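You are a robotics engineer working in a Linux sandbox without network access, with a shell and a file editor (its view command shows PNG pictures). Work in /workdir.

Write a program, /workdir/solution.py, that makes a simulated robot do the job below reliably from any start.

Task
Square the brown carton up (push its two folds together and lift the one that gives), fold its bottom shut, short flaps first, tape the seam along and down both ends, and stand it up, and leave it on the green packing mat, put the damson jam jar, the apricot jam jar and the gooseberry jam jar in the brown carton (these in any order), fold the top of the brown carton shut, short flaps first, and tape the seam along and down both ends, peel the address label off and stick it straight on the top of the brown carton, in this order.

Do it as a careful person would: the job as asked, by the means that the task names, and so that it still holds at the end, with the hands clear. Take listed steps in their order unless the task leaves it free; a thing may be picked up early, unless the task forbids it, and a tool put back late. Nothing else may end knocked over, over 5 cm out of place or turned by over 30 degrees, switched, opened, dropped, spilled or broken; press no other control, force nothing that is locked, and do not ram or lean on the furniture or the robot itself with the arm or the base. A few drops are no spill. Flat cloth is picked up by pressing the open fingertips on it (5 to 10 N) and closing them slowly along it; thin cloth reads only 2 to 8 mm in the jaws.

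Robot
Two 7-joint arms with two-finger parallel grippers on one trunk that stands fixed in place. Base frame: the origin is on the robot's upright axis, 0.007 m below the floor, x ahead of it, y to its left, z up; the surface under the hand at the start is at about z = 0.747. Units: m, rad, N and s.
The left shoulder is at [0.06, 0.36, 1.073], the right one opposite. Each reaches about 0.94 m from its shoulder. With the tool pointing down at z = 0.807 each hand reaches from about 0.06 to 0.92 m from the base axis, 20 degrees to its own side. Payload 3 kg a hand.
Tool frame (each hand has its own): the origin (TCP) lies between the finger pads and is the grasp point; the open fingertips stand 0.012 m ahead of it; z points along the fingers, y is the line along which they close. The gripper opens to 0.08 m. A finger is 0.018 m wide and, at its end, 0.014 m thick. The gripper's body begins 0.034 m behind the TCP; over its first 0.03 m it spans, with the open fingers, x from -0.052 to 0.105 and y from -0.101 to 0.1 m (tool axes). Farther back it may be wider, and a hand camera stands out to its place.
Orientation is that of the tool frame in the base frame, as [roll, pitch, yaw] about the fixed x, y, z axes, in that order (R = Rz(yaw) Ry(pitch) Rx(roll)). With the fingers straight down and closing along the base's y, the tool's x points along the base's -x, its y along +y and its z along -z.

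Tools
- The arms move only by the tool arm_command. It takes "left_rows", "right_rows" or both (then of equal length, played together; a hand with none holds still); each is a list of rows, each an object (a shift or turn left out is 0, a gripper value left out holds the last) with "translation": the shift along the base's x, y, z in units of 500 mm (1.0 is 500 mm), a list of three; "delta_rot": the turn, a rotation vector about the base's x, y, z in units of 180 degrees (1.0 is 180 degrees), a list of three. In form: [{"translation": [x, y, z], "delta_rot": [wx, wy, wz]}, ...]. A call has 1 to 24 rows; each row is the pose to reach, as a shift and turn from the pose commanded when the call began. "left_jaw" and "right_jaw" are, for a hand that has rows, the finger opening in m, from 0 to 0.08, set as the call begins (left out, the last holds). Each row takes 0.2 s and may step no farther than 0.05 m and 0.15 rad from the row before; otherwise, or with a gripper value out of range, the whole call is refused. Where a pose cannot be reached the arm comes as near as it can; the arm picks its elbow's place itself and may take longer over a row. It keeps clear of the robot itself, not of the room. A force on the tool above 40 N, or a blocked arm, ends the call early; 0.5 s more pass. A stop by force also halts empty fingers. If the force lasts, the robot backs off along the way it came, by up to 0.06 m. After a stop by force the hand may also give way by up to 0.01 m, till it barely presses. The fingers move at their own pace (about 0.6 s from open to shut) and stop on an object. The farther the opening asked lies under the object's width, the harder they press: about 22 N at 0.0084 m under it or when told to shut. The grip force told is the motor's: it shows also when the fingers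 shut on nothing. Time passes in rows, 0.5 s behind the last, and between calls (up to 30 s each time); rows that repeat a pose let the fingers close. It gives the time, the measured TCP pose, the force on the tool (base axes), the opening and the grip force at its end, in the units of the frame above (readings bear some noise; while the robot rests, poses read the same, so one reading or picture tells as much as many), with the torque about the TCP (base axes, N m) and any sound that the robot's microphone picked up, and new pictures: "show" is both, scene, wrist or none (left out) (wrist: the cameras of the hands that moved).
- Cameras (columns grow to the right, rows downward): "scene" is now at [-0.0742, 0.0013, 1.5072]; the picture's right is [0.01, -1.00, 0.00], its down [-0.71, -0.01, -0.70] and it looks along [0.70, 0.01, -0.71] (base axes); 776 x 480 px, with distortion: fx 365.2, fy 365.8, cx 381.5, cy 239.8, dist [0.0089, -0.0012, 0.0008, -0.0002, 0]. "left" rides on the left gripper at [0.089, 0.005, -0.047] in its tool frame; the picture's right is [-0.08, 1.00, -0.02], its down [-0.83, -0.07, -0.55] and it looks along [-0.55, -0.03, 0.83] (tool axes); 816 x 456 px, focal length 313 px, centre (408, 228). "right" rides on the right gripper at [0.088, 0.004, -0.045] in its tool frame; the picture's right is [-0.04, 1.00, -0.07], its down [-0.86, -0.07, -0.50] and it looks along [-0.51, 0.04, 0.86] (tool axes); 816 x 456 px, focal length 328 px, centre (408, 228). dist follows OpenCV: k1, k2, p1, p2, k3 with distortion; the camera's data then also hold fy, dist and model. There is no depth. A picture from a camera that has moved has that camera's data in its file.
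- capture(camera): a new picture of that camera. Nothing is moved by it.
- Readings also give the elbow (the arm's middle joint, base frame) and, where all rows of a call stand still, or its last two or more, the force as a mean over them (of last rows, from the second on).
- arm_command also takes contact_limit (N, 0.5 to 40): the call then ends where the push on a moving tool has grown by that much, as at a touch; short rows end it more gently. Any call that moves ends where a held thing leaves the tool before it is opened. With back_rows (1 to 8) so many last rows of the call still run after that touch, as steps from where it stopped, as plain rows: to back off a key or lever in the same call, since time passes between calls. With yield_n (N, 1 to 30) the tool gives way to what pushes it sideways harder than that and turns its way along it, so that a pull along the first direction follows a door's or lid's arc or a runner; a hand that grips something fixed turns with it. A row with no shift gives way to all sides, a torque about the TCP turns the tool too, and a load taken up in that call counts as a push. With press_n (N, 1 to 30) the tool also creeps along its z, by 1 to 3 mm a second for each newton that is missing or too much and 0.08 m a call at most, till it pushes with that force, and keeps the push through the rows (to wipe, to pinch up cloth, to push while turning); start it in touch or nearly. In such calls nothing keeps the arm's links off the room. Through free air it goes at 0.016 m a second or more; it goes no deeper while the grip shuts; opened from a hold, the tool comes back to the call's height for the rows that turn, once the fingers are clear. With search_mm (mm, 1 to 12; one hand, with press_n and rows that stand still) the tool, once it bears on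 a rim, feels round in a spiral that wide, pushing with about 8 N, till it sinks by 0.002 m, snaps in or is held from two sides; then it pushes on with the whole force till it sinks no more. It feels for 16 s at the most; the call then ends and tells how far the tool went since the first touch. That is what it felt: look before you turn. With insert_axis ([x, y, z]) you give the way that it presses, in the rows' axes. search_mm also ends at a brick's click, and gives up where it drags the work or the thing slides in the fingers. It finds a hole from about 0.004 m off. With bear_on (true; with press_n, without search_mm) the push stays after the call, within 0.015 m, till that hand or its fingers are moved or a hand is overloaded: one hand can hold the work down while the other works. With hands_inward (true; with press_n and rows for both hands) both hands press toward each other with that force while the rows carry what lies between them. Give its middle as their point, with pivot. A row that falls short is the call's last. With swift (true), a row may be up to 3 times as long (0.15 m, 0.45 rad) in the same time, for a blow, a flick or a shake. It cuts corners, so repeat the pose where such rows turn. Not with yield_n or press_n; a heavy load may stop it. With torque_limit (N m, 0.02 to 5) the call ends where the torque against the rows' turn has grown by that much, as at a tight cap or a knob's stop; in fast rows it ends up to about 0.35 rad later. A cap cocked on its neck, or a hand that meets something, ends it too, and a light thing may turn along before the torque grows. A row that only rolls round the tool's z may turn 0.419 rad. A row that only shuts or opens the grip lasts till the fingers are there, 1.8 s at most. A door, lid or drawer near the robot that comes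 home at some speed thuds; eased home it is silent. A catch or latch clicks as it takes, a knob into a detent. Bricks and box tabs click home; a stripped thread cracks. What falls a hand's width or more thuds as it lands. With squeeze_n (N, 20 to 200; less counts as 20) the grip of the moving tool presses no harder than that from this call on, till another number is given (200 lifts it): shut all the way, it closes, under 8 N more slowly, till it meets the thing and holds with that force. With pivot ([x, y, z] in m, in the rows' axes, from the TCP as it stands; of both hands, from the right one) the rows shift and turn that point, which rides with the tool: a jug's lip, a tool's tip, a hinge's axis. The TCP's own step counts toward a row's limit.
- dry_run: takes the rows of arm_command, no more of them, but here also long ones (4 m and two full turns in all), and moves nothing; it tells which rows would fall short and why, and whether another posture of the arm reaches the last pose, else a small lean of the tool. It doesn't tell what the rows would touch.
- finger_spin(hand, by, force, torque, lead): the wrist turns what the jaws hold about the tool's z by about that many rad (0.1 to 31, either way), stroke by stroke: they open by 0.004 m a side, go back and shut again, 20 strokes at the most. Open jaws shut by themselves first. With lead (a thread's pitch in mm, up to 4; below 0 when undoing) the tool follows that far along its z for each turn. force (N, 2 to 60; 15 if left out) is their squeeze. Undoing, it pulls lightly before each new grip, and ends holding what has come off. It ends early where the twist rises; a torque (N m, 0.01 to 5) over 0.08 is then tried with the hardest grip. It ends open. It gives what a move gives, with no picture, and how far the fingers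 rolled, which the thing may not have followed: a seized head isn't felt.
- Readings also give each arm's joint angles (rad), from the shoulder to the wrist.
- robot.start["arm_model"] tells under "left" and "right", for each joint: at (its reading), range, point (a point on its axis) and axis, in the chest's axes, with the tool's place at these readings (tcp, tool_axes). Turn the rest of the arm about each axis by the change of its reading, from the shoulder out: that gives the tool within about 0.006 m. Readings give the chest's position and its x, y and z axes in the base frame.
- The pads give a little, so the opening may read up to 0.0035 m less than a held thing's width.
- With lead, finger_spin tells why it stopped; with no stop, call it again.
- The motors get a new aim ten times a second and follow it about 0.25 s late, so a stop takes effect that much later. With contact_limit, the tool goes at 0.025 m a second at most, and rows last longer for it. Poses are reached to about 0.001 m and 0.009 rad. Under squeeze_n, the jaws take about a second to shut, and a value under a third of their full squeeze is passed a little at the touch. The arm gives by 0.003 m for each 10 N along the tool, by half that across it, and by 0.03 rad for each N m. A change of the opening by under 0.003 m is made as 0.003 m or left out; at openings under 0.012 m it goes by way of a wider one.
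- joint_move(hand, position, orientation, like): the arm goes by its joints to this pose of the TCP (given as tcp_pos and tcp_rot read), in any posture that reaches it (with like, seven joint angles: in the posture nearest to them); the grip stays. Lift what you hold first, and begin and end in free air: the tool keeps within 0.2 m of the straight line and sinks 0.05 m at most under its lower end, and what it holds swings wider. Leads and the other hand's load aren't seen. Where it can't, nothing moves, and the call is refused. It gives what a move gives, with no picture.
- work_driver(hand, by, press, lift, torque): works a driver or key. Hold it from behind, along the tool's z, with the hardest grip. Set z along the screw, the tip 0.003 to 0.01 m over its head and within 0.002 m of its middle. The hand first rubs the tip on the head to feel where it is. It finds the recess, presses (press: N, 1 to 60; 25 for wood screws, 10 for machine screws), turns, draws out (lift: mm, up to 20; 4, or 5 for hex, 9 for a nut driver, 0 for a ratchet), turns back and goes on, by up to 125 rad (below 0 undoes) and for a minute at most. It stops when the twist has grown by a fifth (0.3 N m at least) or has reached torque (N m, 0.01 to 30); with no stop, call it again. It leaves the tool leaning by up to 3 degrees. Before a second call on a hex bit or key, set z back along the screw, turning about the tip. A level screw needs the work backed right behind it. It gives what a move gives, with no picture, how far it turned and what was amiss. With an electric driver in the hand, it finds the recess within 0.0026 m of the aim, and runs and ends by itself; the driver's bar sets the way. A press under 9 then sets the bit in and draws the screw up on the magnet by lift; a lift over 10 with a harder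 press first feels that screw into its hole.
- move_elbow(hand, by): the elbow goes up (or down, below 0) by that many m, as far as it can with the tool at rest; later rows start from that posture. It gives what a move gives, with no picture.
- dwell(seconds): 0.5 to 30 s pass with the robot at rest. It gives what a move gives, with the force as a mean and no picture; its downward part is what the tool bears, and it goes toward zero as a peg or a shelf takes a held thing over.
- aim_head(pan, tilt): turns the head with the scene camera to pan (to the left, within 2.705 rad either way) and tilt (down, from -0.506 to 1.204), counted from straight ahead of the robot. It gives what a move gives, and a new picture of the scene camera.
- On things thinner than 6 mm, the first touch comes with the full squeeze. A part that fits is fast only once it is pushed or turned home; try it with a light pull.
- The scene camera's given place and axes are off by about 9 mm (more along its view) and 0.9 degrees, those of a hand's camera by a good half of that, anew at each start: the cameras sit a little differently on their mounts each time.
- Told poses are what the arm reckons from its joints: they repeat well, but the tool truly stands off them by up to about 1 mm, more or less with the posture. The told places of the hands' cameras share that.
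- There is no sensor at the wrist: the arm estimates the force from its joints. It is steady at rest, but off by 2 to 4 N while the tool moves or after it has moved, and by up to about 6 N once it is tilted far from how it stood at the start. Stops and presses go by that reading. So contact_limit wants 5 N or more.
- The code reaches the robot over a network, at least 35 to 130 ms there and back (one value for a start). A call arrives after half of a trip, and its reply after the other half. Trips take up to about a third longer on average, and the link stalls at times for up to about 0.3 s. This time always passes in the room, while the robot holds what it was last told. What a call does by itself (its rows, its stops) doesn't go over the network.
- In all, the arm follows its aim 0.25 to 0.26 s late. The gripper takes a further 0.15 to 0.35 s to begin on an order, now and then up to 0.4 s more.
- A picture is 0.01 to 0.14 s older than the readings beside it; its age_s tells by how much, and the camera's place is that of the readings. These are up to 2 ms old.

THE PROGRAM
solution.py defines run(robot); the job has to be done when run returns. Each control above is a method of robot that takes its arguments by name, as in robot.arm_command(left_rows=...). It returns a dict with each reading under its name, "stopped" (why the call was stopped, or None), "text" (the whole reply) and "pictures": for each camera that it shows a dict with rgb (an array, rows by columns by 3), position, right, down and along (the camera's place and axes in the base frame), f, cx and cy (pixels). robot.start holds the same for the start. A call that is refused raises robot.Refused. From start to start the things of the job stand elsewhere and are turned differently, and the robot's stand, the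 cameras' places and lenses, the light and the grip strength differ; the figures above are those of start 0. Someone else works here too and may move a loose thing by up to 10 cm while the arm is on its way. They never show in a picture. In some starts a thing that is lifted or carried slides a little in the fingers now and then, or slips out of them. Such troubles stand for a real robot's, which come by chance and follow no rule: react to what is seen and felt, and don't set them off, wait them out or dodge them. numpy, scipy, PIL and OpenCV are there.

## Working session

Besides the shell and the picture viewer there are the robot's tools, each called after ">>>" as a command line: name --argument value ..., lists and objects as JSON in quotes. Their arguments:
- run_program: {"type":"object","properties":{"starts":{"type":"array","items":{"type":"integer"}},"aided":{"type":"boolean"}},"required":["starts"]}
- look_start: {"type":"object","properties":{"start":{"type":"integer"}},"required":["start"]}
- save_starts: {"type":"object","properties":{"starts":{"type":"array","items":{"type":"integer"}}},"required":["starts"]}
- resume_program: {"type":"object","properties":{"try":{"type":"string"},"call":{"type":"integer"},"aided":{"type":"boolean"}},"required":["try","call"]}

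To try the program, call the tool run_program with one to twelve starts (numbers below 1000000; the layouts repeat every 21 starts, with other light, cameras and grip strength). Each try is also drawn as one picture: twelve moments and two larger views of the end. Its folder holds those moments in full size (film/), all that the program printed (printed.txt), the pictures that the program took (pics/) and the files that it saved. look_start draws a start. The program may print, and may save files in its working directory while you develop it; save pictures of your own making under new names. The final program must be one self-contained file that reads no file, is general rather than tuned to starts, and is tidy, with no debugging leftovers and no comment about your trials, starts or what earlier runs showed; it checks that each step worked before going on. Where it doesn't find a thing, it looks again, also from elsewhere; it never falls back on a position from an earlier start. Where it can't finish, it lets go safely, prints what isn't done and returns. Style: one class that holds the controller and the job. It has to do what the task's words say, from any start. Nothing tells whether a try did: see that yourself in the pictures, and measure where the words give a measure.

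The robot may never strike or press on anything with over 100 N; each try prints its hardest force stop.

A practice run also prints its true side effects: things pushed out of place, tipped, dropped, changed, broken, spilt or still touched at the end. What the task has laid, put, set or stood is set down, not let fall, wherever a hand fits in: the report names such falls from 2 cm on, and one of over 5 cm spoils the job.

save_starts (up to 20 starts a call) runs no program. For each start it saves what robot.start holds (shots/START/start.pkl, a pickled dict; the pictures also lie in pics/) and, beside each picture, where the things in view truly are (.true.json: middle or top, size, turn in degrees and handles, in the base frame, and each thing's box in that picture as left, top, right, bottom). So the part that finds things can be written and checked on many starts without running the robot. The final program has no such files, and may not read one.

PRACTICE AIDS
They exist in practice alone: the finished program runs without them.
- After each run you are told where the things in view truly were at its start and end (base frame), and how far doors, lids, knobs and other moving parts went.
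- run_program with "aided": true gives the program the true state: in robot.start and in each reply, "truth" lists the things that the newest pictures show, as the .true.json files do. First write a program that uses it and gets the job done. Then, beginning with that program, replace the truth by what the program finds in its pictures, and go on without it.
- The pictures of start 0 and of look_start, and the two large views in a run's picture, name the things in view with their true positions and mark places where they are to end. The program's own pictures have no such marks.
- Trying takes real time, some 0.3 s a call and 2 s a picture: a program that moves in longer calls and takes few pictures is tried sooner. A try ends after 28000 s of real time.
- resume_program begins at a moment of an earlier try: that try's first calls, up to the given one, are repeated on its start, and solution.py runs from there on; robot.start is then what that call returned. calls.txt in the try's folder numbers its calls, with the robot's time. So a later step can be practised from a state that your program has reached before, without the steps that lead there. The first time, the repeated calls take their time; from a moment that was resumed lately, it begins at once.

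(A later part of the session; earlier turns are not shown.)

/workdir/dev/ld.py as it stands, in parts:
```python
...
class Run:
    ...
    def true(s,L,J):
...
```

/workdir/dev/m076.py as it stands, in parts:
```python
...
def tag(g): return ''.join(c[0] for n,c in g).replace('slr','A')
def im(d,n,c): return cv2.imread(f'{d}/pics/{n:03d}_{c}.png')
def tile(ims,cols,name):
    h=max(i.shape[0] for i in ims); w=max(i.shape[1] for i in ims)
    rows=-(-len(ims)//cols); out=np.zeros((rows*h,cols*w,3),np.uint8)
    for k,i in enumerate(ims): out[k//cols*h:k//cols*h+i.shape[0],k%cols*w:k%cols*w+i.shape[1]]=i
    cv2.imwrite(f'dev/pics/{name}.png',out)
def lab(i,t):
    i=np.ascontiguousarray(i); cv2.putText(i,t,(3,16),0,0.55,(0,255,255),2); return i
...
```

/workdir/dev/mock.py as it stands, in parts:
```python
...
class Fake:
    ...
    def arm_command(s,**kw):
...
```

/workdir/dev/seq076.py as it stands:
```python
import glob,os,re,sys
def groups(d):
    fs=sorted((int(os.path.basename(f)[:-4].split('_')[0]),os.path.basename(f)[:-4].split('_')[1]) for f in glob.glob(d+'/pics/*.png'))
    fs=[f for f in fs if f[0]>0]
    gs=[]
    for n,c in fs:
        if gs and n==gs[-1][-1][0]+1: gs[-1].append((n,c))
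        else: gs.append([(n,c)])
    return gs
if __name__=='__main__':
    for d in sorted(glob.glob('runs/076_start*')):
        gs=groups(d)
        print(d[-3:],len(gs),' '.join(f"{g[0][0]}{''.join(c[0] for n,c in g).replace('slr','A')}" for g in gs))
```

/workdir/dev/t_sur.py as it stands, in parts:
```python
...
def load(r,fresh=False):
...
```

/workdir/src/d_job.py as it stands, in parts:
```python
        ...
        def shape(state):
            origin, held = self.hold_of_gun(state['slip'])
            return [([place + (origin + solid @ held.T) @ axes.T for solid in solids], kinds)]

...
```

>>> resume_program --try "076_start143" --call 598

```text
start 143: the program ran to its end; ended at 992 s after 8 calls; force stops 8, the hardest at 61 N; side effects: jam label is still touched; jam label does not stay where it was left; picture: runs/079_start143/film.png
truly, at the start (base frame, m): brown carton middle [0.703, -0.059, 0.732], turned -95.0 degrees; green packing mat top [0.72, -0.108, 0.73], turned -95.0 degrees; damson jam jar middle [0.56, -0.369, 0.761], turned -117.0 degrees; brown carton inside top [0.661, -0.056, 0.804], turned -95.0 degrees; apricot jam jar middle [0.702, -0.331, 0.761], turned -91.0 degrees; gooseberry jam jar middle [0.897, -0.232, 0.761], turned 55.0 degrees; address label middle [0.61, 0.184, 0.805], turned -93.0 degrees; label feeder middle [0.65, 0.182, 0.768], turned -93.0 degrees; brown carton back bottom flap middle [0.609, -0.192, 0.741], turned to 0.0 degrees (shut 90.0, open 0.0); brown carton left bottom flap middle [0.626, -0.023, 0.738], turned to 0.0 degrees (shut 90.0, open 0.0); brown carton back wall middle [0.692, -0.199, 0.741], turned to 178.0 degrees (shut 90.0, open 0.0); brown carton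 front bottom flap middle [0.62, -0.052, 0.732], turned to 0.0 degrees (shut 90.0, open 0.0); brown carton left wall middle [0.706, -0.029, 0.738], turned to 2.0 degrees (shut 90.0, open 0.0); brown carton back top flap middle [0.776, -0.205, 0.741], turned to 0.0 degrees (shut 90.0, open 0.0); brown carton left top flap middle [0.786, -0.036, 0.738], turned to 0.0 degrees (shut 90.0, open 0.0)
truly, at the end (base frame, m): brown carton middle [0.778, -0.157, 0.867], turned -47.0 degrees; green packing mat top [0.72, -0.108, 0.73], turned -95.0 degrees; brown carton inside top [0.762, -0.171, 0.786], turned -47.0 degrees; apricot jam jar middle [0.762, -0.155, 0.764], turned -91.0 degrees; gooseberry jam jar middle [0.758, -0.247, 0.775], turned 122.0 degrees; address label middle [0.626, 0.174, 1.037], turned -90.0 degrees; brown carton right top flap middle [0.766, -0.302, 0.874], turned to -1.2 degrees (shut 90.0, open 0.0); brown carton right wall middle [0.806, -0.264, 0.816], turned to 92.6 degrees (shut 90.0, open 0.0); brown carton front top flap middle [0.727, -0.203, 0.899], turned to 49.6 degrees (shut 90.0, open 0.0); brown carton right bottom flap middle [0.807, -0.216, 0.785], turned to 88.7 degrees (shut 90.0, open 0.0); red tape gun middle [0.946, -0.226, 0.757], turned -103.0 degrees; brown carton front bottom flap middle [0.799, -0.137, 0.797], turned to 51.7 degrees (shut 90.0, open 0.0); brown carton back top flap middle [0.654, -0.261, 0.826], turned to -1.4 degrees (shut 90.0, open 0.0); brown carton back wall middle [0.698, -0.221, 0.766], turned to 87.4 degrees (shut 90.0, open 0.0); brown carton back bottom flap middle [0.749, -0.174, 0.732], turned to 45.7 degrees (shut 90.0, open 0.0); brown carton left bottom flap middle [0.715, -0.12, 0.784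], turned to 89.8 degrees (shut 90.0, open 0.0)
truly, parts that move: brown carton back bottom flap turns from 90 (shut) to 0 (open) degrees: 0 at the start, -0.2 to 90.5 on the way, 45.7 at the end; brown carton left bottom flap turns from 90 (shut) to 0 (open) degrees: 0 at the start, 0 to 155 on the way, 89.8 at the end; brown carton back wall turns from 90 (shut) to 0 (open) degrees: 178 at the start, 45 to 178 on the way, 87.4 at the end; brown carton front bottom flap turns from 90 (shut) to 0 (open) degrees: 0 at the start, 0 to 90.6 on the way, 51.7 at the end; brown carton left wall turns from 90 (shut) to 0 (open) degrees: 2 at the start, 2 to 135 on the way, 92.6 at the end; brown carton back top flap turns from 90 (shut) to 0 (open) degrees: 0 at the start, -3.5 to 0.9 on the way, -1.4 at the end; brown carton left top flap turns from 90 (shut) to 0 (open) degrees: 0 at the start, -0.7 to 3.9 on the way, 1.4 at the end; brown carton front top flap turns from 90 (shut) to 0 (open) degrees: 0 at the start, 0 to 90.9 on the way, 49.6 at the end
stopped: None | width 0.0798 | tcp [0.6656, -0.3388, 1.0705]
refused it found no way there; nothing moved
```

>>> resume_program --try "076_start144" --call 592

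```text
start 144: the program ran to its end; ended at 1008 s after 9 calls; force stops 0; side effects: none; picture: runs/080_start144/film.png
truly, at the start (base frame, m): green packing mat top [0.74, -0.016, 0.735], turned -96.0 degrees; damson jam jar middle [0.61, -0.222, 0.767], turned 102.0 degrees; brown carton inside top [0.697, 0.068, 0.809], turned -103.0 degrees; apricot jam jar middle [0.725, -0.255, 0.767], turned -107.0 degrees; gooseberry jam jar middle [0.889, -0.26, 0.767], turned -126.0 degrees; address label middle [0.615, 0.266, 0.81], turned -99.0 degrees; label feeder middle [0.654, 0.26, 0.773], turned -99.0 degrees; brown carton left bottom flap middle [0.668, 0.106, 0.743], turned to 0.0 degrees (shut 90.0, open 0.0); brown carton front bottom flap middle [0.657, 0.077, 0.737], turned to 0.0 degrees (shut 90.0, open 0.0); brown carton right bottom flap middle [0.621, -0.089, 0.74], turned to -0.0 degrees (shut 90.0, open 0.0); brown carton back bottom flap middle [0.624, -0.059, 0.746], turned to 0.0 degrees (shut 90.0, open 0.0); brown carton right wall middle [0.699, -0.108, 0.74], turned to 2.0 degrees (shut 90.0, open 0.0); brown carton left wall middle [0.745, 0.087, 0.743], turned to 2.0 degrees (shut 90.0, open 0.0); brown carton back wall middle [0.706, -0.078, 0.746], turned to 178.0 degrees (shut 90.0, open 0.0); brown carton right top flap middle [0.777, -0.126, 0.74], turned to -0.0 degrees (shut 90.0, open 0.0); brown carton back top flap middle [0.787, -0.098, 0.746], turned to 0.0 degrees (shut 90.0, open 0.0)
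truly, at the end (base frame, m): brown carton middle [0.704, -0.016, 0.785], turned -3.0 degrees; green packing mat top [0.74, -0.016, 0.735], turned -96.0 degrees; damson jam jar middle [0.642, -0.097, 0.774], turned 127.0 degrees; brown carton inside top [0.7, -0.087, 0.743], turned -3.0 degrees; apricot jam jar middle [0.702, -0.067, 0.77], turned -85.0 degrees; gooseberry jam jar middle [0.748, -0.108, 0.774], turned -105.0 degrees; address label middle [0.666, -0.049, 0.835], turned -92.0 degrees; brown carton right top flap middle [0.767, -0.091, 0.83], turned to 89.9 degrees (shut 90.0, open 0.0); red tape gun middle [0.812, -0.416, 0.764], turned -22.0 degrees; brown carton back top flap middle [0.699, -0.124, 0.833], turned to 90.2 degrees (shut 90.0, open 0.0); brown carton right wall middle [0.802, -0.092, 0.785], turned to 89.6 degrees (shut 90.0, open 0.0); brown carton back wall middle [0.698, -0.159, 0.785], turned to 90.4 degrees (shut 90.0, open 0.0); brown carton right bottom flap middle [0.767, -0.091, 0.741], turned to 89.7 degrees (shut 90.0, open 0.0); brown carton front top flap middle [0.702, -0.051, 0.833], turned to 90.2 degrees (shut 90.0, open 0.0); brown carton back bottom flap middle [0.699, -0.124, 0.737], turned to 90.0 degrees (shut 90.0, open 0.0); brown carton left top flap middle [0.635, -0.084, 0.83], turned to 89.9 degrees (shut 90.0, open 0.0)
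truly, parts that move: brown carton left bottom flap turns from 90 (shut) to 0 (open) degrees: 0 at the start, 0 to 155.1 on the way, 89.7 at the end; brown carton front bottom flap turns from 90 (shut) to 0 (open) degrees: 0 at the start, 0 to 90.6 on the way, 90 at the end; brown carton right bottom flap turns from 90 (shut) to 0 (open) degrees: -0 at the start, -0 to 147.7 on the way, 89.7 at the end; brown carton back bottom flap turns from 90 (shut) to 0 (open) degrees: 0 at the start, -0.4 to 90.6 on the way, 90 at the end; brown carton right wall turns from 90 (shut) to 0 (open) degrees: 2 at the start, 2 to 135 on the way, 89.6 at the end; brown carton left wall turns from 90 (shut) to 0 (open) degrees: 2 at the start, 2 to 135 on the way, 89.6 at the end; brown carton back wall turns from 90 (shut) to 0 (open) degrees: 178 at the start, 45 to 178 on the way, 90.4 at the end; brown carton right top flap turns from 90 (shut) to 0 (open) degrees: -0 at the start, -0.2 to 90 on the way, 89.9 at the end
stopped: None | width 0.0795 | tcp [0.6811, -0.3253, 1.0763]
refused it found no way there; nothing moved
refused it found no way there; nothing moved
```

>>> resume_program --try "076_start160" --call 594

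```text
start 160: the program ran to its end; ended at 1000 s after 11 calls; force stops 0; side effects: none; picture: runs/081_start160/film.png
truly, at the start (base frame, m): brown carton middle [0.692, 0.072, 0.743], turned -82.0 degrees; green packing mat top [0.759, -0.04, 0.741], turned -83.0 degrees; damson jam jar middle [0.62, -0.248, 0.774], turned -72.0 degrees; brown carton inside top [0.65, 0.066, 0.815], turned -82.0 degrees; apricot jam jar middle [0.717, -0.283, 0.774], turned -155.0 degrees; gooseberry jam jar middle [0.797, -0.26, 0.774], turned -98.0 degrees; address label middle [0.657, 0.245, 0.816], turned -83.0 degrees; label feeder middle [0.696, 0.25, 0.779], turned -83.0 degrees; brown carton left bottom flap middle [0.609, 0.091, 0.749], turned to 0.0 degrees (shut 90.0, open 0.0); brown carton right bottom flap middle [0.637, -0.108, 0.745], turned to -0.0 degrees (shut 90.0, open 0.0); brown carton left wall middle [0.688, 0.102, 0.749], turned to 2.0 degrees (shut 90.0, open 0.0); brown carton front bottom flap middle [0.609, 0.06, 0.743], turned to 0.0 degrees (shut 90.0, open 0.0); brown carton back bottom flap middle [0.629, -0.078, 0.752], turned to 0.0 degrees (shut 90.0, open 0.0); brown carton right wall middle [0.716, -0.096, 0.745], turned to 2.0 degrees (shut 90.0, open 0.0); brown carton left top flap middle [0.767, 0.113, 0.749], turned to 0.0 degrees (shut 90.0, open 0.0); brown carton back wall middle [0.712, -0.066, 0.752], turned to 178.0 degrees (shut 90.0, open 0.0)
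truly, at the end (base frame, m): brown carton middle [0.742, -0.021, 0.791], turned -8.0 degrees; green packing mat top [0.759, -0.04, 0.741], turned -83.0 degrees; damson jam jar middle [0.674, -0.104, 0.781], turned -53.0 degrees; brown carton inside top [0.732, -0.092, 0.749], turned -8.0 degrees; apricot jam jar middle [0.738, -0.076, 0.777], turned -142.0 degrees; gooseberry jam jar middle [0.78, -0.122, 0.781], turned -85.0 degrees; address label middle [0.703, -0.054, 0.841], turned -96.0 degrees; brown carton right top flap middle [0.798, -0.102, 0.835], turned to 89.9 degrees (shut 90.0, open 0.0); red tape gun middle [0.853, -0.419, 0.77], turned 62.0 degrees; brown carton back top flap middle [0.729, -0.128, 0.839], turned to 90.2 degrees (shut 90.0, open 0.0); brown carton back wall middle [0.724, -0.164, 0.791], turned to 91.2 degrees (shut 90.0, open 0.0); brown carton right wall middle [0.834, -0.107, 0.791], turned to 88.8 degrees (shut 90.0, open 0.0); brown carton front top flap middle [0.737, -0.056, 0.839], turned to 90.2 degrees (shut 90.0, open 0.0); brown carton back bottom flap middle [0.729, -0.128, 0.743], turned to 90.0 degrees (shut 90.0, open 0.0); brown carton left top flap middle [0.668, -0.083, 0.835], turned to 89.9 degrees (shut 90.0, open 0.0); brown carton front bottom flap middle [0.737, -0.056, 0.743], turned to 90.0 degrees (shut 90.0, open 0.0)
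truly, parts that move: brown carton left bottom flap turns from 90 (shut) to 0 (open) degrees: 0 at the start, 0 to 154.8 on the way, 89.7 at the end; brown carton right bottom flap turns from 90 (shut) to 0 (open) degrees: -0 at the start, -0 to 149.3 on the way, 89.7 at the end; brown carton left wall turns from 90 (shut) to 0 (open) degrees: 2 at the start, 2 to 135 on the way, 88.8 at the end; brown carton front bottom flap turns from 90 (shut) to 0 (open) degrees: 0 at the start, 0 to 90.5 on the way, 90 at the end; brown carton back bottom flap turns from 90 (shut) to 0 (open) degrees: 0 at the start, -0.8 to 90.4 on the way, 90 at the end; brown carton right wall turns from 90 (shut) to 0 (open) degrees: 2 at the start, 2 to 135 on the way, 88.8 at the end; brown carton left top flap turns from 90 (shut) to 0 (open) degrees: 0 at the start, -105.4 to 90 on the way, 89.9 at the end; brown carton back wall turns from 90 (shut) to 0 (open) degrees: 178 at the start, 45 to 178 on the way, 91.2 at the end
stopped: None | width 0.0799 | tcp [0.7003, -0.3329, 1.0819]
refused it found no way there; nothing moved
refused it found no way there; nothing moved
refused it found no way there; nothing moved
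refused it found no way there; nothing moved
```

```bash
cd /workdir; cp dev/final_076.py solution.py; ls -d runs/07[7-9]* runs/08*
```

```text
runs/077_start142
runs/078_start162
runs/079_start143
runs/080_start144
runs/081_start160
```

View /workdir/runs/079_start143/film.png

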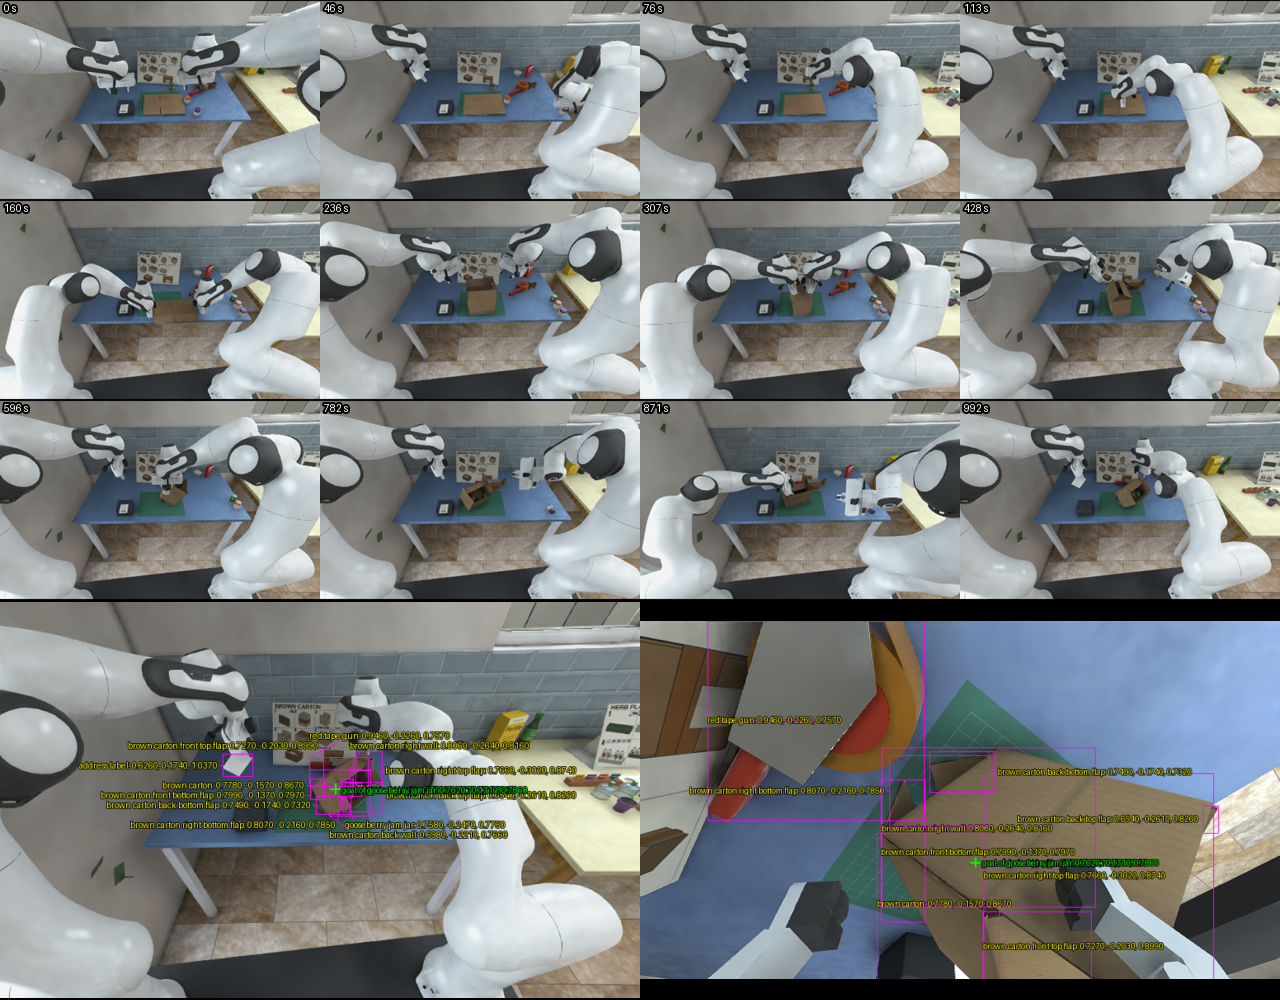

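View /workdir/runs/076_start143/film.png

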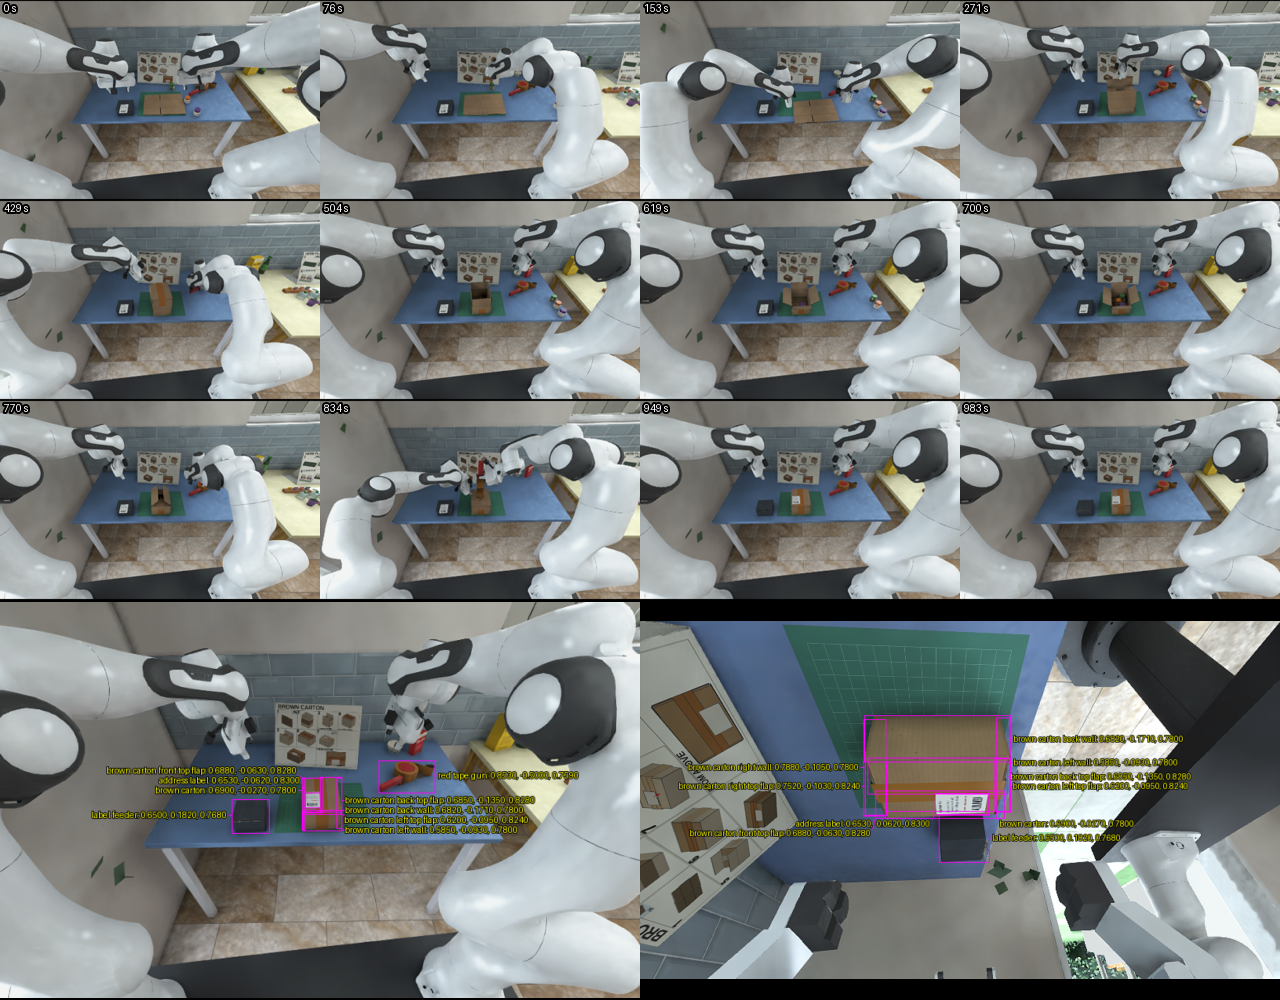

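```bash
cd /workdir; ls runs/079_start143/pics | grep png | tr '\n' ' '; echo; ls runs/079_start143/film runs/076_start143/film | tr '\n' ' '; echo; wc -l runs/079_start143/calls.txt; head -3 runs/079_start143/calls.txt; diff <(head -598 runs/079_start143/calls.txt) runs/076_start143/calls.txt | head -8
```

```text
652_right.png 656_right.png 660_right.png 
runs/076_start143/film: 00_0s.png 01_76s.png 02_153s.png 03_271s.png 04_429s.png 05_504s.png 06_619s.png 07_700s.png 08_770s.png 09_834s.png 10_949s.png 11_983s.png  runs/079_start143/film: 00_0s.png 01_46s.png 02_76s.png 03_113s.png 04_160s.png 05_236s.png 06_307s.png 07_428s.png 08_596s.png 09_782s.png 10_871s.png 11_992s.png 
605 runs/079_start143/calls.txt
1 1.6 s joint_move
2 3.6 s joint_move
3 4.6 s dwell
140,154c140,154
< 140 212.2 s arm_command
< 141 213.3 s dwell
< 142 213.3 s capture
< 143 214.7 s arm_command
< 144 215.8 s arm_command
< 145 221.2 s arm_command
< 146 222.3 s arm_command
```

```bash
cd /workdir; python3 - <<'EOF'
def rd(p): return [(float(l.split()[1]),l.split(None,3)[3].strip()) for l in open(p)]
a=rd('runs/076_start143/calls.txt'); b=rd('runs/079_start143/calls.txt')
for i in range(1,290):
    da=a[i][0]-a[i-1][0]; db=b[i][0]-b[i-1][0]
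    if abs(da-db)>0.25 or a[i][1]!=b[i][1] or 210<i<262: print(i+1,a[i][0],a[i][1],round(da,1),'|',b[i][0],b[i][1] if a[i][1]!=b[i][1] else '',round(db,1),'<<<' if abs(da-db)>0.25 else '')
EOF
```

```text
186 289.3 arm_command 2.0 | 290.0  2.6 <<<
193 311.7 joint_move 1.3 | 313.0  1.9 <<<
207 329.1 arm_command 1.2 | 330.8  1.7 <<<
210 337.2 arm_command 4.0 | 337.1  2.3 <<<
212 339.8 dwell 1.1 | 339.7  1.1 
213 339.8 capture 0.0 | 339.7  0.0 
214 340.0 capture 0.2 | 339.9  0.2 
215 344.0 joint_move 4.0 | 344.6  4.7 <<<
216 345.0 dwell 1.0 | 345.6  1.0 
217 345.1 capture 0.1 | 345.7  0.1 
218 347.2 arm_command 2.1 | 347.8  2.1 
219 350.5 arm_command 3.3 | 351.2  3.4 
220 354.5 arm_command 4.0 | 354.4  3.2 <<<
221 356.2 arm_command 1.7 | 355.3  0.9 <<<
222 357.1 arm_command 0.9 | 356.2  0.9 
223 357.9 arm_command 0.8 | 357.1  0.9 
224 358.6 arm_command 0.7 | 357.8  0.7 
225 359.3 arm_command 0.7 | 358.5  0.7 
226 360.1 arm_command 0.8 | 359.3  0.8 
227 361.0 arm_command 0.9 | 360.2  0.9 
228 362.2 arm_command 1.2 | 361.7  1.5 <<<
229 362.9 arm_command 0.7 | 362.6  0.9 
230 363.6 arm_command 0.7 | 363.4  0.8 
231 365.2 arm_command 1.6 | 365.1  1.7 
232 365.9 arm_command 0.7 | 366.0  0.9 
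233 366.6 arm_command 0.7 | 367.5  1.5 <<<
234 367.4 arm_command 0.8 | 368.2  0.7 
235 368.1 arm_command 0.7 | 369.0  0.8 
236 368.9 arm_command 0.8 | 369.7  0.7 
237 369.8 arm_command 0.9 | 370.6  0.9 
238 372.2 arm_command 2.4 | 373.0  2.4 
239 372.9 arm_command 0.7 | 373.7  0.7 
240 373.6 arm_command 0.7 | 374.5  0.8 
241 374.4 arm_command 0.8 | 375.2  0.7 
242 375.1 arm_command 0.7 | 376.0  0.8 
243 375.9 arm_command 0.8 | 376.7  0.7 
244 381.2 arm_command 5.3 | 382.1  5.4 
245 382.2 arm_command 1.0 | 383.0  0.9 
246 385.7 arm_command 3.5 | 386.6  3.6 
247 388.5 arm_command 2.8 | 389.3  2.7 
248 393.8 arm_command 5.3 | 394.6  5.3 
249 395.8 arm_command 2.0 | 396.7  2.1 
250 401.1 arm_command 5.3 | 402.1  5.4 
251 402.8 arm_command 1.7 | 403.8  1.7 
252 403.8 arm_command 1.0 | 404.8  1.0 
253 404.5 arm_command 0.7 | 405.5  0.7 
254 405.6 arm_command 1.1 | 406.6  1.1 
255 407.2 arm_command 1.6 | 408.2  1.6 
256 408.1 arm_command 0.9 | 409.1  0.9 
257 408.9 arm_command 0.8 | 409.9  0.8 
258 409.6 arm_command 0.7 | 410.6  0.7 
259 410.9 arm_command 1.3 | 411.9  1.3 
260 412.3 arm_command 1.4 | 413.3  1.4 
261 413.2 arm_command 0.9 | 414.2  0.9 
262 414.0 arm_command 0.8 | 415.0  0.8 
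267 427.0 arm_command 3.9 | 427.6  3.5 <<<
273 440.9 joint_move 4.6 | 443.6  6.5 <<<
```

```bash
cd /workdir; python3 - <<'EOF'
import cv2,numpy as np
f=['079_start143/film/05_236s','079_start143/film/06_307s','079_start143/film/07_428s','076_start143/film/04_429s']
ims=[cv2.imread(f'runs/{x}.png') for x in f]; print(ims[0].shape)
h,w=ims[0].shape[:2]
ims=[cv2.resize(i[int(.15*h):int(.68*h),int(.33*w):int(.8*w)],None,fx=1.8,fy=1.8,interpolation=cv2.INTER_CUBIC) for i in ims]
cv2.imwrite('dev/pics/v_143.png',np.vstack([np.hstack(ims[:2]),np.hstack(ims[2:])]))
EOF
```

```text
(400, 640, 3)
```

View /workdir/dev/pics/v_143.png

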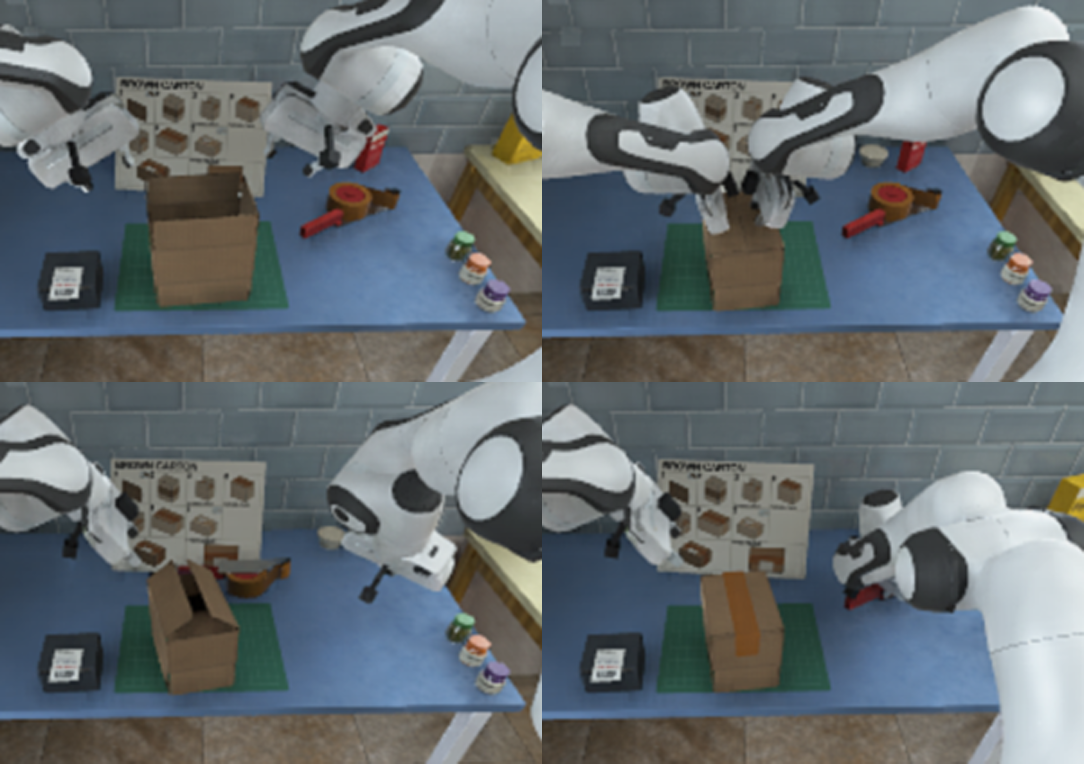

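```bash
cd /workdir; cat > dev/look_stop.py <<'EOF'
def run(robot):
    print(robot.start['text'][:1500])
    for c in ('scene','right','left'): robot.capture(camera=c)
EOF
cp dev/look_stop.py solution.py
```

```text
(no output)
```

>>> resume_program --try "079_start143" --call 210

```text
start 143: the program ran to its end; ended at 337 s after 3 calls; force stops 0; side effects: none; picture: runs/082_start143/film.png
truly, at the start (base frame, m): brown carton middle [0.703, -0.059, 0.732], turned -95.0 degrees; green packing mat top [0.72, -0.108, 0.73], turned -95.0 degrees; damson jam jar middle [0.56, -0.369, 0.761], turned -117.0 degrees; brown carton inside top [0.661, -0.056, 0.804], turned -95.0 degrees; apricot jam jar middle [0.702, -0.331, 0.761], turned -91.0 degrees; gooseberry jam jar middle [0.897, -0.232, 0.761], turned 55.0 degrees; address label middle [0.61, 0.184, 0.805], turned -93.0 degrees; label feeder middle [0.65, 0.182, 0.768], turned -93.0 degrees; brown carton back bottom flap middle [0.609, -0.192, 0.741], turned to 0.0 degrees (shut 90.0, open 0.0); brown carton left bottom flap middle [0.626, -0.023, 0.738], turned to 0.0 degrees (shut 90.0, open 0.0); brown carton back wall middle [0.692, -0.199, 0.741], turned to 178.0 degrees (shut 90.0, open 0.0); brown carton front bottom flap middle [0.62, -0.052, 0.732], turned to 0.0 degrees (shut 90.0, open 0.0); brown carton left wall middle [0.706, -0.029, 0.738], turned to 2.0 degrees (shut 90.0, open 0.0); brown carton back top flap middle [0.776, -0.205, 0.741], turned to 0.0 degrees (shut 90.0, open 0.0); brown carton left top flap middle [0.786, -0.036, 0.738], turned to 0.0 degrees (shut 90.0, open 0.0)
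truly, at the end (base frame, m): brown carton middle [0.669, -0.015, 0.849], turned -172.0 degrees; damson jam jar middle [0.517, -0.708, 0.761], turned -117.0 degrees; apricot jam jar middle [0.598, -0.714, 0.761], turned -92.0 degrees; gooseberry jam jar middle [0.673, -0.722, 0.761], turned 55.0 degrees; address label middle [0.61, 0.184, 0.805], turned -93.0 degrees; brown carton front bottom flap middle [0.673, -0.043, 0.919], turned to 53.0 degrees (shut 90.0, open 0.0); brown carton back bottom flap middle [0.681, -0.13, 0.919], turned to 53.0 degrees (shut 90.0, open 0.0); brown carton left bottom flap middle [0.743, -0.077, 0.891], turned to 93.5 degrees (shut 90.0, open 0.0); brown carton right bottom flap middle [0.612, -0.097, 0.893], turned to 89.8 degrees (shut 90.0, open 0.0); label feeder middle [0.65, 0.182, 0.768], turned -93.0 degrees; brown carton left wall middle [0.778, -0.073, 0.849], turned to 88.2 degrees (shut 90.0, open 0.0); brown carton back top flap middle [0.685, -0.158, 0.765], turned to 0.8 degrees (shut 90.0, open 0.0); brown carton right wall middle [0.576, -0.101, 0.849], turned to 88.2 degrees (shut 90.0, open 0.0); brown carton front top flap middle [0.669, -0.016, 0.765], turned to 0.4 degrees (shut 90.0, open 0.0); red tape gun middle [0.943, -0.225, 0.758], turned -103.0 degrees; brown carton left top flap middle [0.778, -0.073, 0.769], turned to 0.0 degrees (shut 90.0, open 0.0)
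truly, parts that move: brown carton back bottom flap turns from 90 (shut) to 0 (open) degrees: 0 at the start, -0.2 to 90.5 on the way, 53 at the end; brown carton left bottom flap turns from 90 (shut) to 0 (open) degrees: 0 at the start, 0 to 155 on the way, 93.5 at the end; brown carton back wall turns from 90 (shut) to 0 (open) degrees: 178 at the start, 45 to 178 on the way, 91.8 at the end; brown carton front bottom flap turns from 90 (shut) to 0 (open) degrees: 0 at the start, 0 to 90.6 on the way, 53 at the end; brown carton left wall turns from 90 (shut) to 0 (open) degrees: 2 at the start, 2 to 135 on the way, 88.2 at the end; brown carton back top flap turns from 90 (shut) to 0 (open) degrees: 0 at the start, 0 to 0.9 on the way, 0.8 at the end; brown carton left top flap turns from 90 (shut) to 0 (open) degrees: 0 at the start, 0 to 0 on the way, 0 at the end; brown carton front top flap turns from 90 (shut) to 0 (open) degrees: 0 at the start, 0 to 1.4 on the way, 0.4 at the end
t: 337.1
left_tcp_pos: [0.6552, 0.1411, 1.0702]
left_tcp_rot: [-3.14, 0.262, 1.572]
left_wrist_force: [-0.5, 1.0, 1.2]
left_moment: [-0.02, 0.04, 0.06]
left_grip_width: 0.0802
left_gripper_force: 0.0
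left_joint angles: [-0.185, 0.253, 0.522, 1.812, 0.145, 1.033, -1.323]
left_elbow: [0.2131, 0.347, 1.3611]
right_tcp_pos: [0.7165, -0.3706, 1.0219]
right_tcp_rot: [2.494, -0.262, 2.306]
right_wrist_force: [0.4, -0.4, -0.6]
right_moment: [0.08, -0.17, 0.23]
right_grip_width: 0.0
right_gripper_force: 16.4
right_joint angles: [-0.26, 0.293, 0.134, 1.915, 0.845, 0.853, 0.239]
right_elbow: [0.227, -0.3932, 1.352]
right joints allow a turn about the tool's z of: [1.745, -5.061]
chest position: [-0.0002, 0.0001, 1.073]
chest axes: [[1.0, 0.0001, 0.0002], [-0.0001, 1.0, -0.0001], [-0.0002, 0.0001, 1.0]]
head pan, tilt: [-0.096, 0.754]
heard: thud
stopped in row 10 (right hand): the held thing left the tool; the commanded pose is now the measured one
```

```bash
cd /workdir; cp dev/final_076.py solution.py; d=$(ls -d runs/082*); for r in 076 079 082; do sed -n '185,186p;192,193p;204,210p' runs/${r}_start143/calls.txt | cut -d' ' -f1,2 | tr '\n' ';'; echo; done
```

```text
185 287.3;186 289.3;192 310.4;193 311.7;204 324.0;205 326.0;206 327.9;207 329.1;208 330.6;209 333.2;210 337.2;
185 287.4;186 290.0;192 311.1;193 313.0;204 325.2;205 327.2;206 329.1;207 330.8;208 332.1;209 334.8;210 337.1;
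185 287.4;186 290.0;192 311.1;193 313.0;204 325.2;205 327.2;206 329.1;207 330.8;208 332.1;209 334.8;210 337.1;
```

```bash
cd /workdir; export OMP_NUM_THREADS=1; cat > dev/m076c.py <<'EOF'
exec(open('dev/m076.py').read().split('bot,jar,top,end=')[0])
ims=[]
for d in sorted(glob.glob('runs/076_start*')):
    gs=groups(d)
    for g in [g for g in gs if tag(g)=='sl']:
        i=im(d,*g[1]); f=i.astype(float)+8
        red=((f[...,2]/f[...,1]>1.7)&(f[...,1]/f[...,0]<1.35)).astype(np.uint8)
        red[:60]=0; red[330:]=0; red[:,:300]=0; red[:,560:]=0
        n,l,st,c=cv2.connectedComponentsWithStats(cv2.dilate(red,np.ones((15,15),np.uint8)))
        k=1+np.argmax(st[1:,4])
        ims.append(lab(cv2.resize(cv2.getRectSubPix(i,(190,150),tuple(c[k]))[::-1,::-1],None,fx=1.3,fy=1.3,interpolation=cv2.INTER_CUBIC),d[-3:]))
tile(ims,6,'v_gun')
EOF
python3 dev/m076c.py; sed -n 468,473p solution.py; sed -n 605,614p solution.py
```

```text
    def gun_shape(self, gun):
        web = np.array([(x, y, z) for x, y in ((0.047, 0.028), (0.115, -0.054)) for z in (0.005, 0.053)])
        solids = ring(0.0537, (0.0055, 0.054), 28), grid((-0.188, -0.06), (-0.037, -0.017), (0.0146, 0.0437)), web
        return [([posed(gun, solid) for solid in solids], ('orange', 'red', 'card'))]

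    def sheet_shape(self, size, kind):
    def find_gun(self, shots, near=None):
        handle = grid(np.linspace(-0.175, -0.075, 5), (-0.033, -0.021), [0.04])
        marks = [(ring(0.02, [0.054], 4), ['red']), (ring(0.045, [0.05], 6), ['orange']), (handle, ['red']),
                 (grid((-0.17, -0.12), (-0.08, 0.03), [0.02]), but('red'))]
        found = self.locate(shots[:5], marks, 0, 0.021, np.arange(-180, 180, 10) * DEG, near)
        gun = max((self.settle(shots, self.gun_shape, {**found, 'yaw': found['yaw'] + skew}) for skew in (0, -0.12, 0.12)),
                  key=lambda fitted: fitted['match'] * self.share(shots, posed(fitted, handle), ['red']) ** 2)
        gun = self.settle(shots, self.gun_shape, gun)
        return gun if gun['match'] > 0.3 else None
```

View /workdir/dev/pics/v_gun.png

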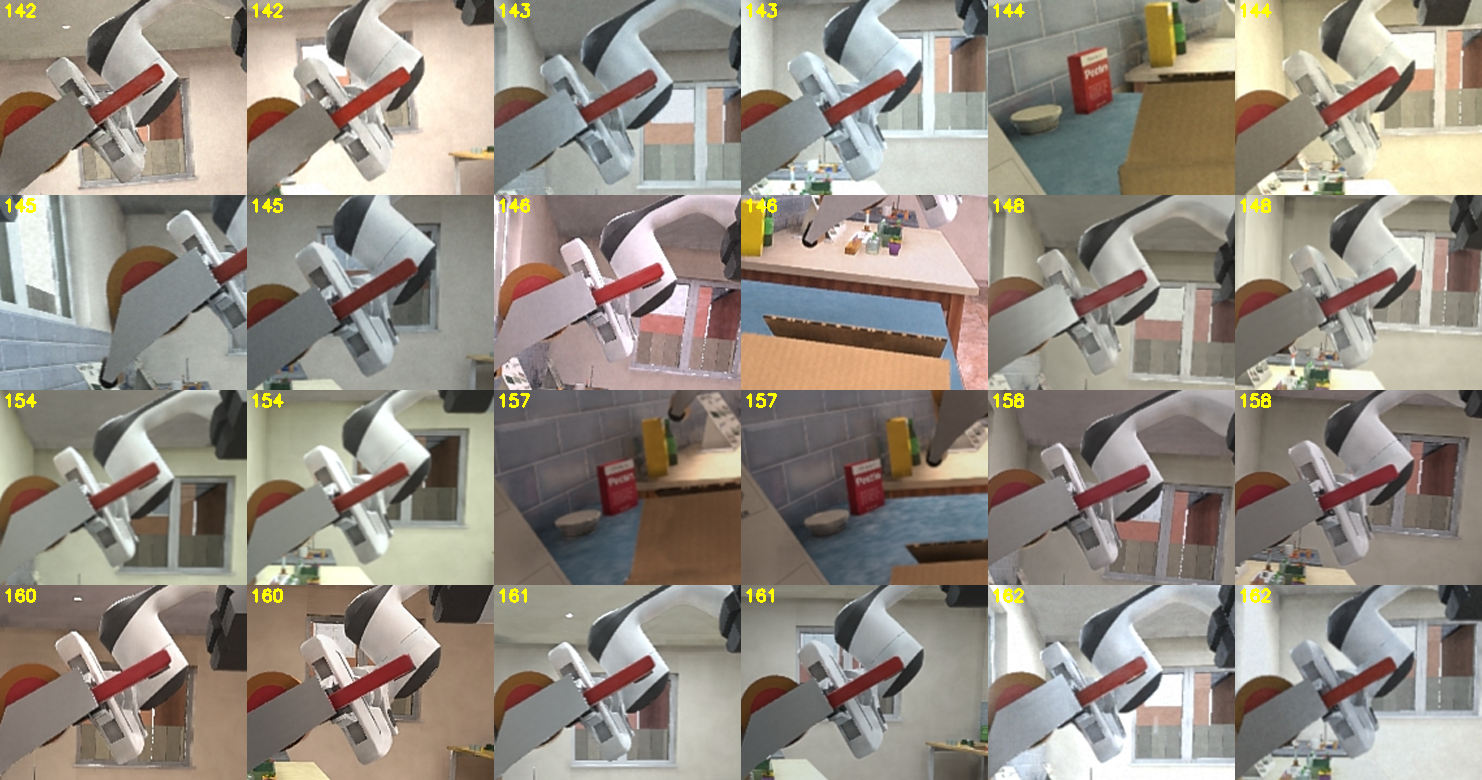

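```bash
cd /workdir; cat > dev/look_carry.py <<'EOF'
import numpy as np
from scipy.spatial.transform import Rotation as Ro
def run(robot):
    s=robot.start
    p0=np.array(s['right_tcp_pos']); R0=Ro.from_euler('xyz',s['right_tcp_rot'])
    dp=(np.array([0.7165,-0.3706,1.0219])-p0); dr=(Ro.from_euler('xyz',[2.494,-0.262,2.306])*R0.inv()).as_rotvec()
    n=np.linalg.norm(dr)/0.097; dp/=n; dr/=n; print('rows so far',round(n,1),'p0',p0)
    def tell(tag,r):
        c=robot.capture(camera='right')
        g=[t for t in c['truth'] if 'gun' in str(t.get('name',t))]
        R=Ro.from_euler('xyz',r['right_tcp_rot'])
        m=[v for k,v in g[0].items() if k in('middle','top','position')][0] if g else None
        print(tag,r['t'],r['stopped'],'w',r['right_grip_width'],'F',r['right_gripper_force'],None if m is None else np.round(R.inv().apply(np.array(m)-r['right_tcp_pos']),3))
    tell('start',s)
    def go(k,sign=1): return robot.arm_command(right_rows=[{'translation':(sign*dp*i/0.5).tolist(),'delta_rot':(sign*dr*i/np.pi).tolist()} for i in range(1,k+1)])
    for j in range(4):
        r=go(4); tell(f'step{j}',r)
        if r['stopped']: return
    for j in range(3):
        for sign in (-1,1):
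            r=go(16,sign); tell(f'full{sign}',r)
            if r['stopped']: return
EOF
cp dev/look_carry.py solution.py; python3 -c "
import json,glob
print(str(json.load(open(glob.glob('shots/*/pics/*scene.true.json')[0])))[:400])"
```

```text
{'time_s': 0.0, 'things': [{'name': 'brown carton', 'centre': [0.7, 0.054, 0.751], 'size': [0.2, 0.096, 0.004], 'yaw': -83.0, 'tilt': 0, 'foot_top_z': [0.75, 0.753]}, {'name': 'green packing mat', 'top': [0.711, -0.038, 0.75], 'size': [0.38, 0.3], 'yaw': -93.0}, {'name': 'damson jam jar', 'centre': [0.569, -0.276, 0.78], 'size': [0.049, 0.049, 0.061], 'yaw': -53.0, 'tilt': 0, 'foot_top_z': [0.75, 
```

```bash
cd /workdir; sed -i "s/('middle','top','position')/('centre','top')/" dev/look_carry.py; cp dev/look_carry.py solution.py
```

```text
(no output)
```

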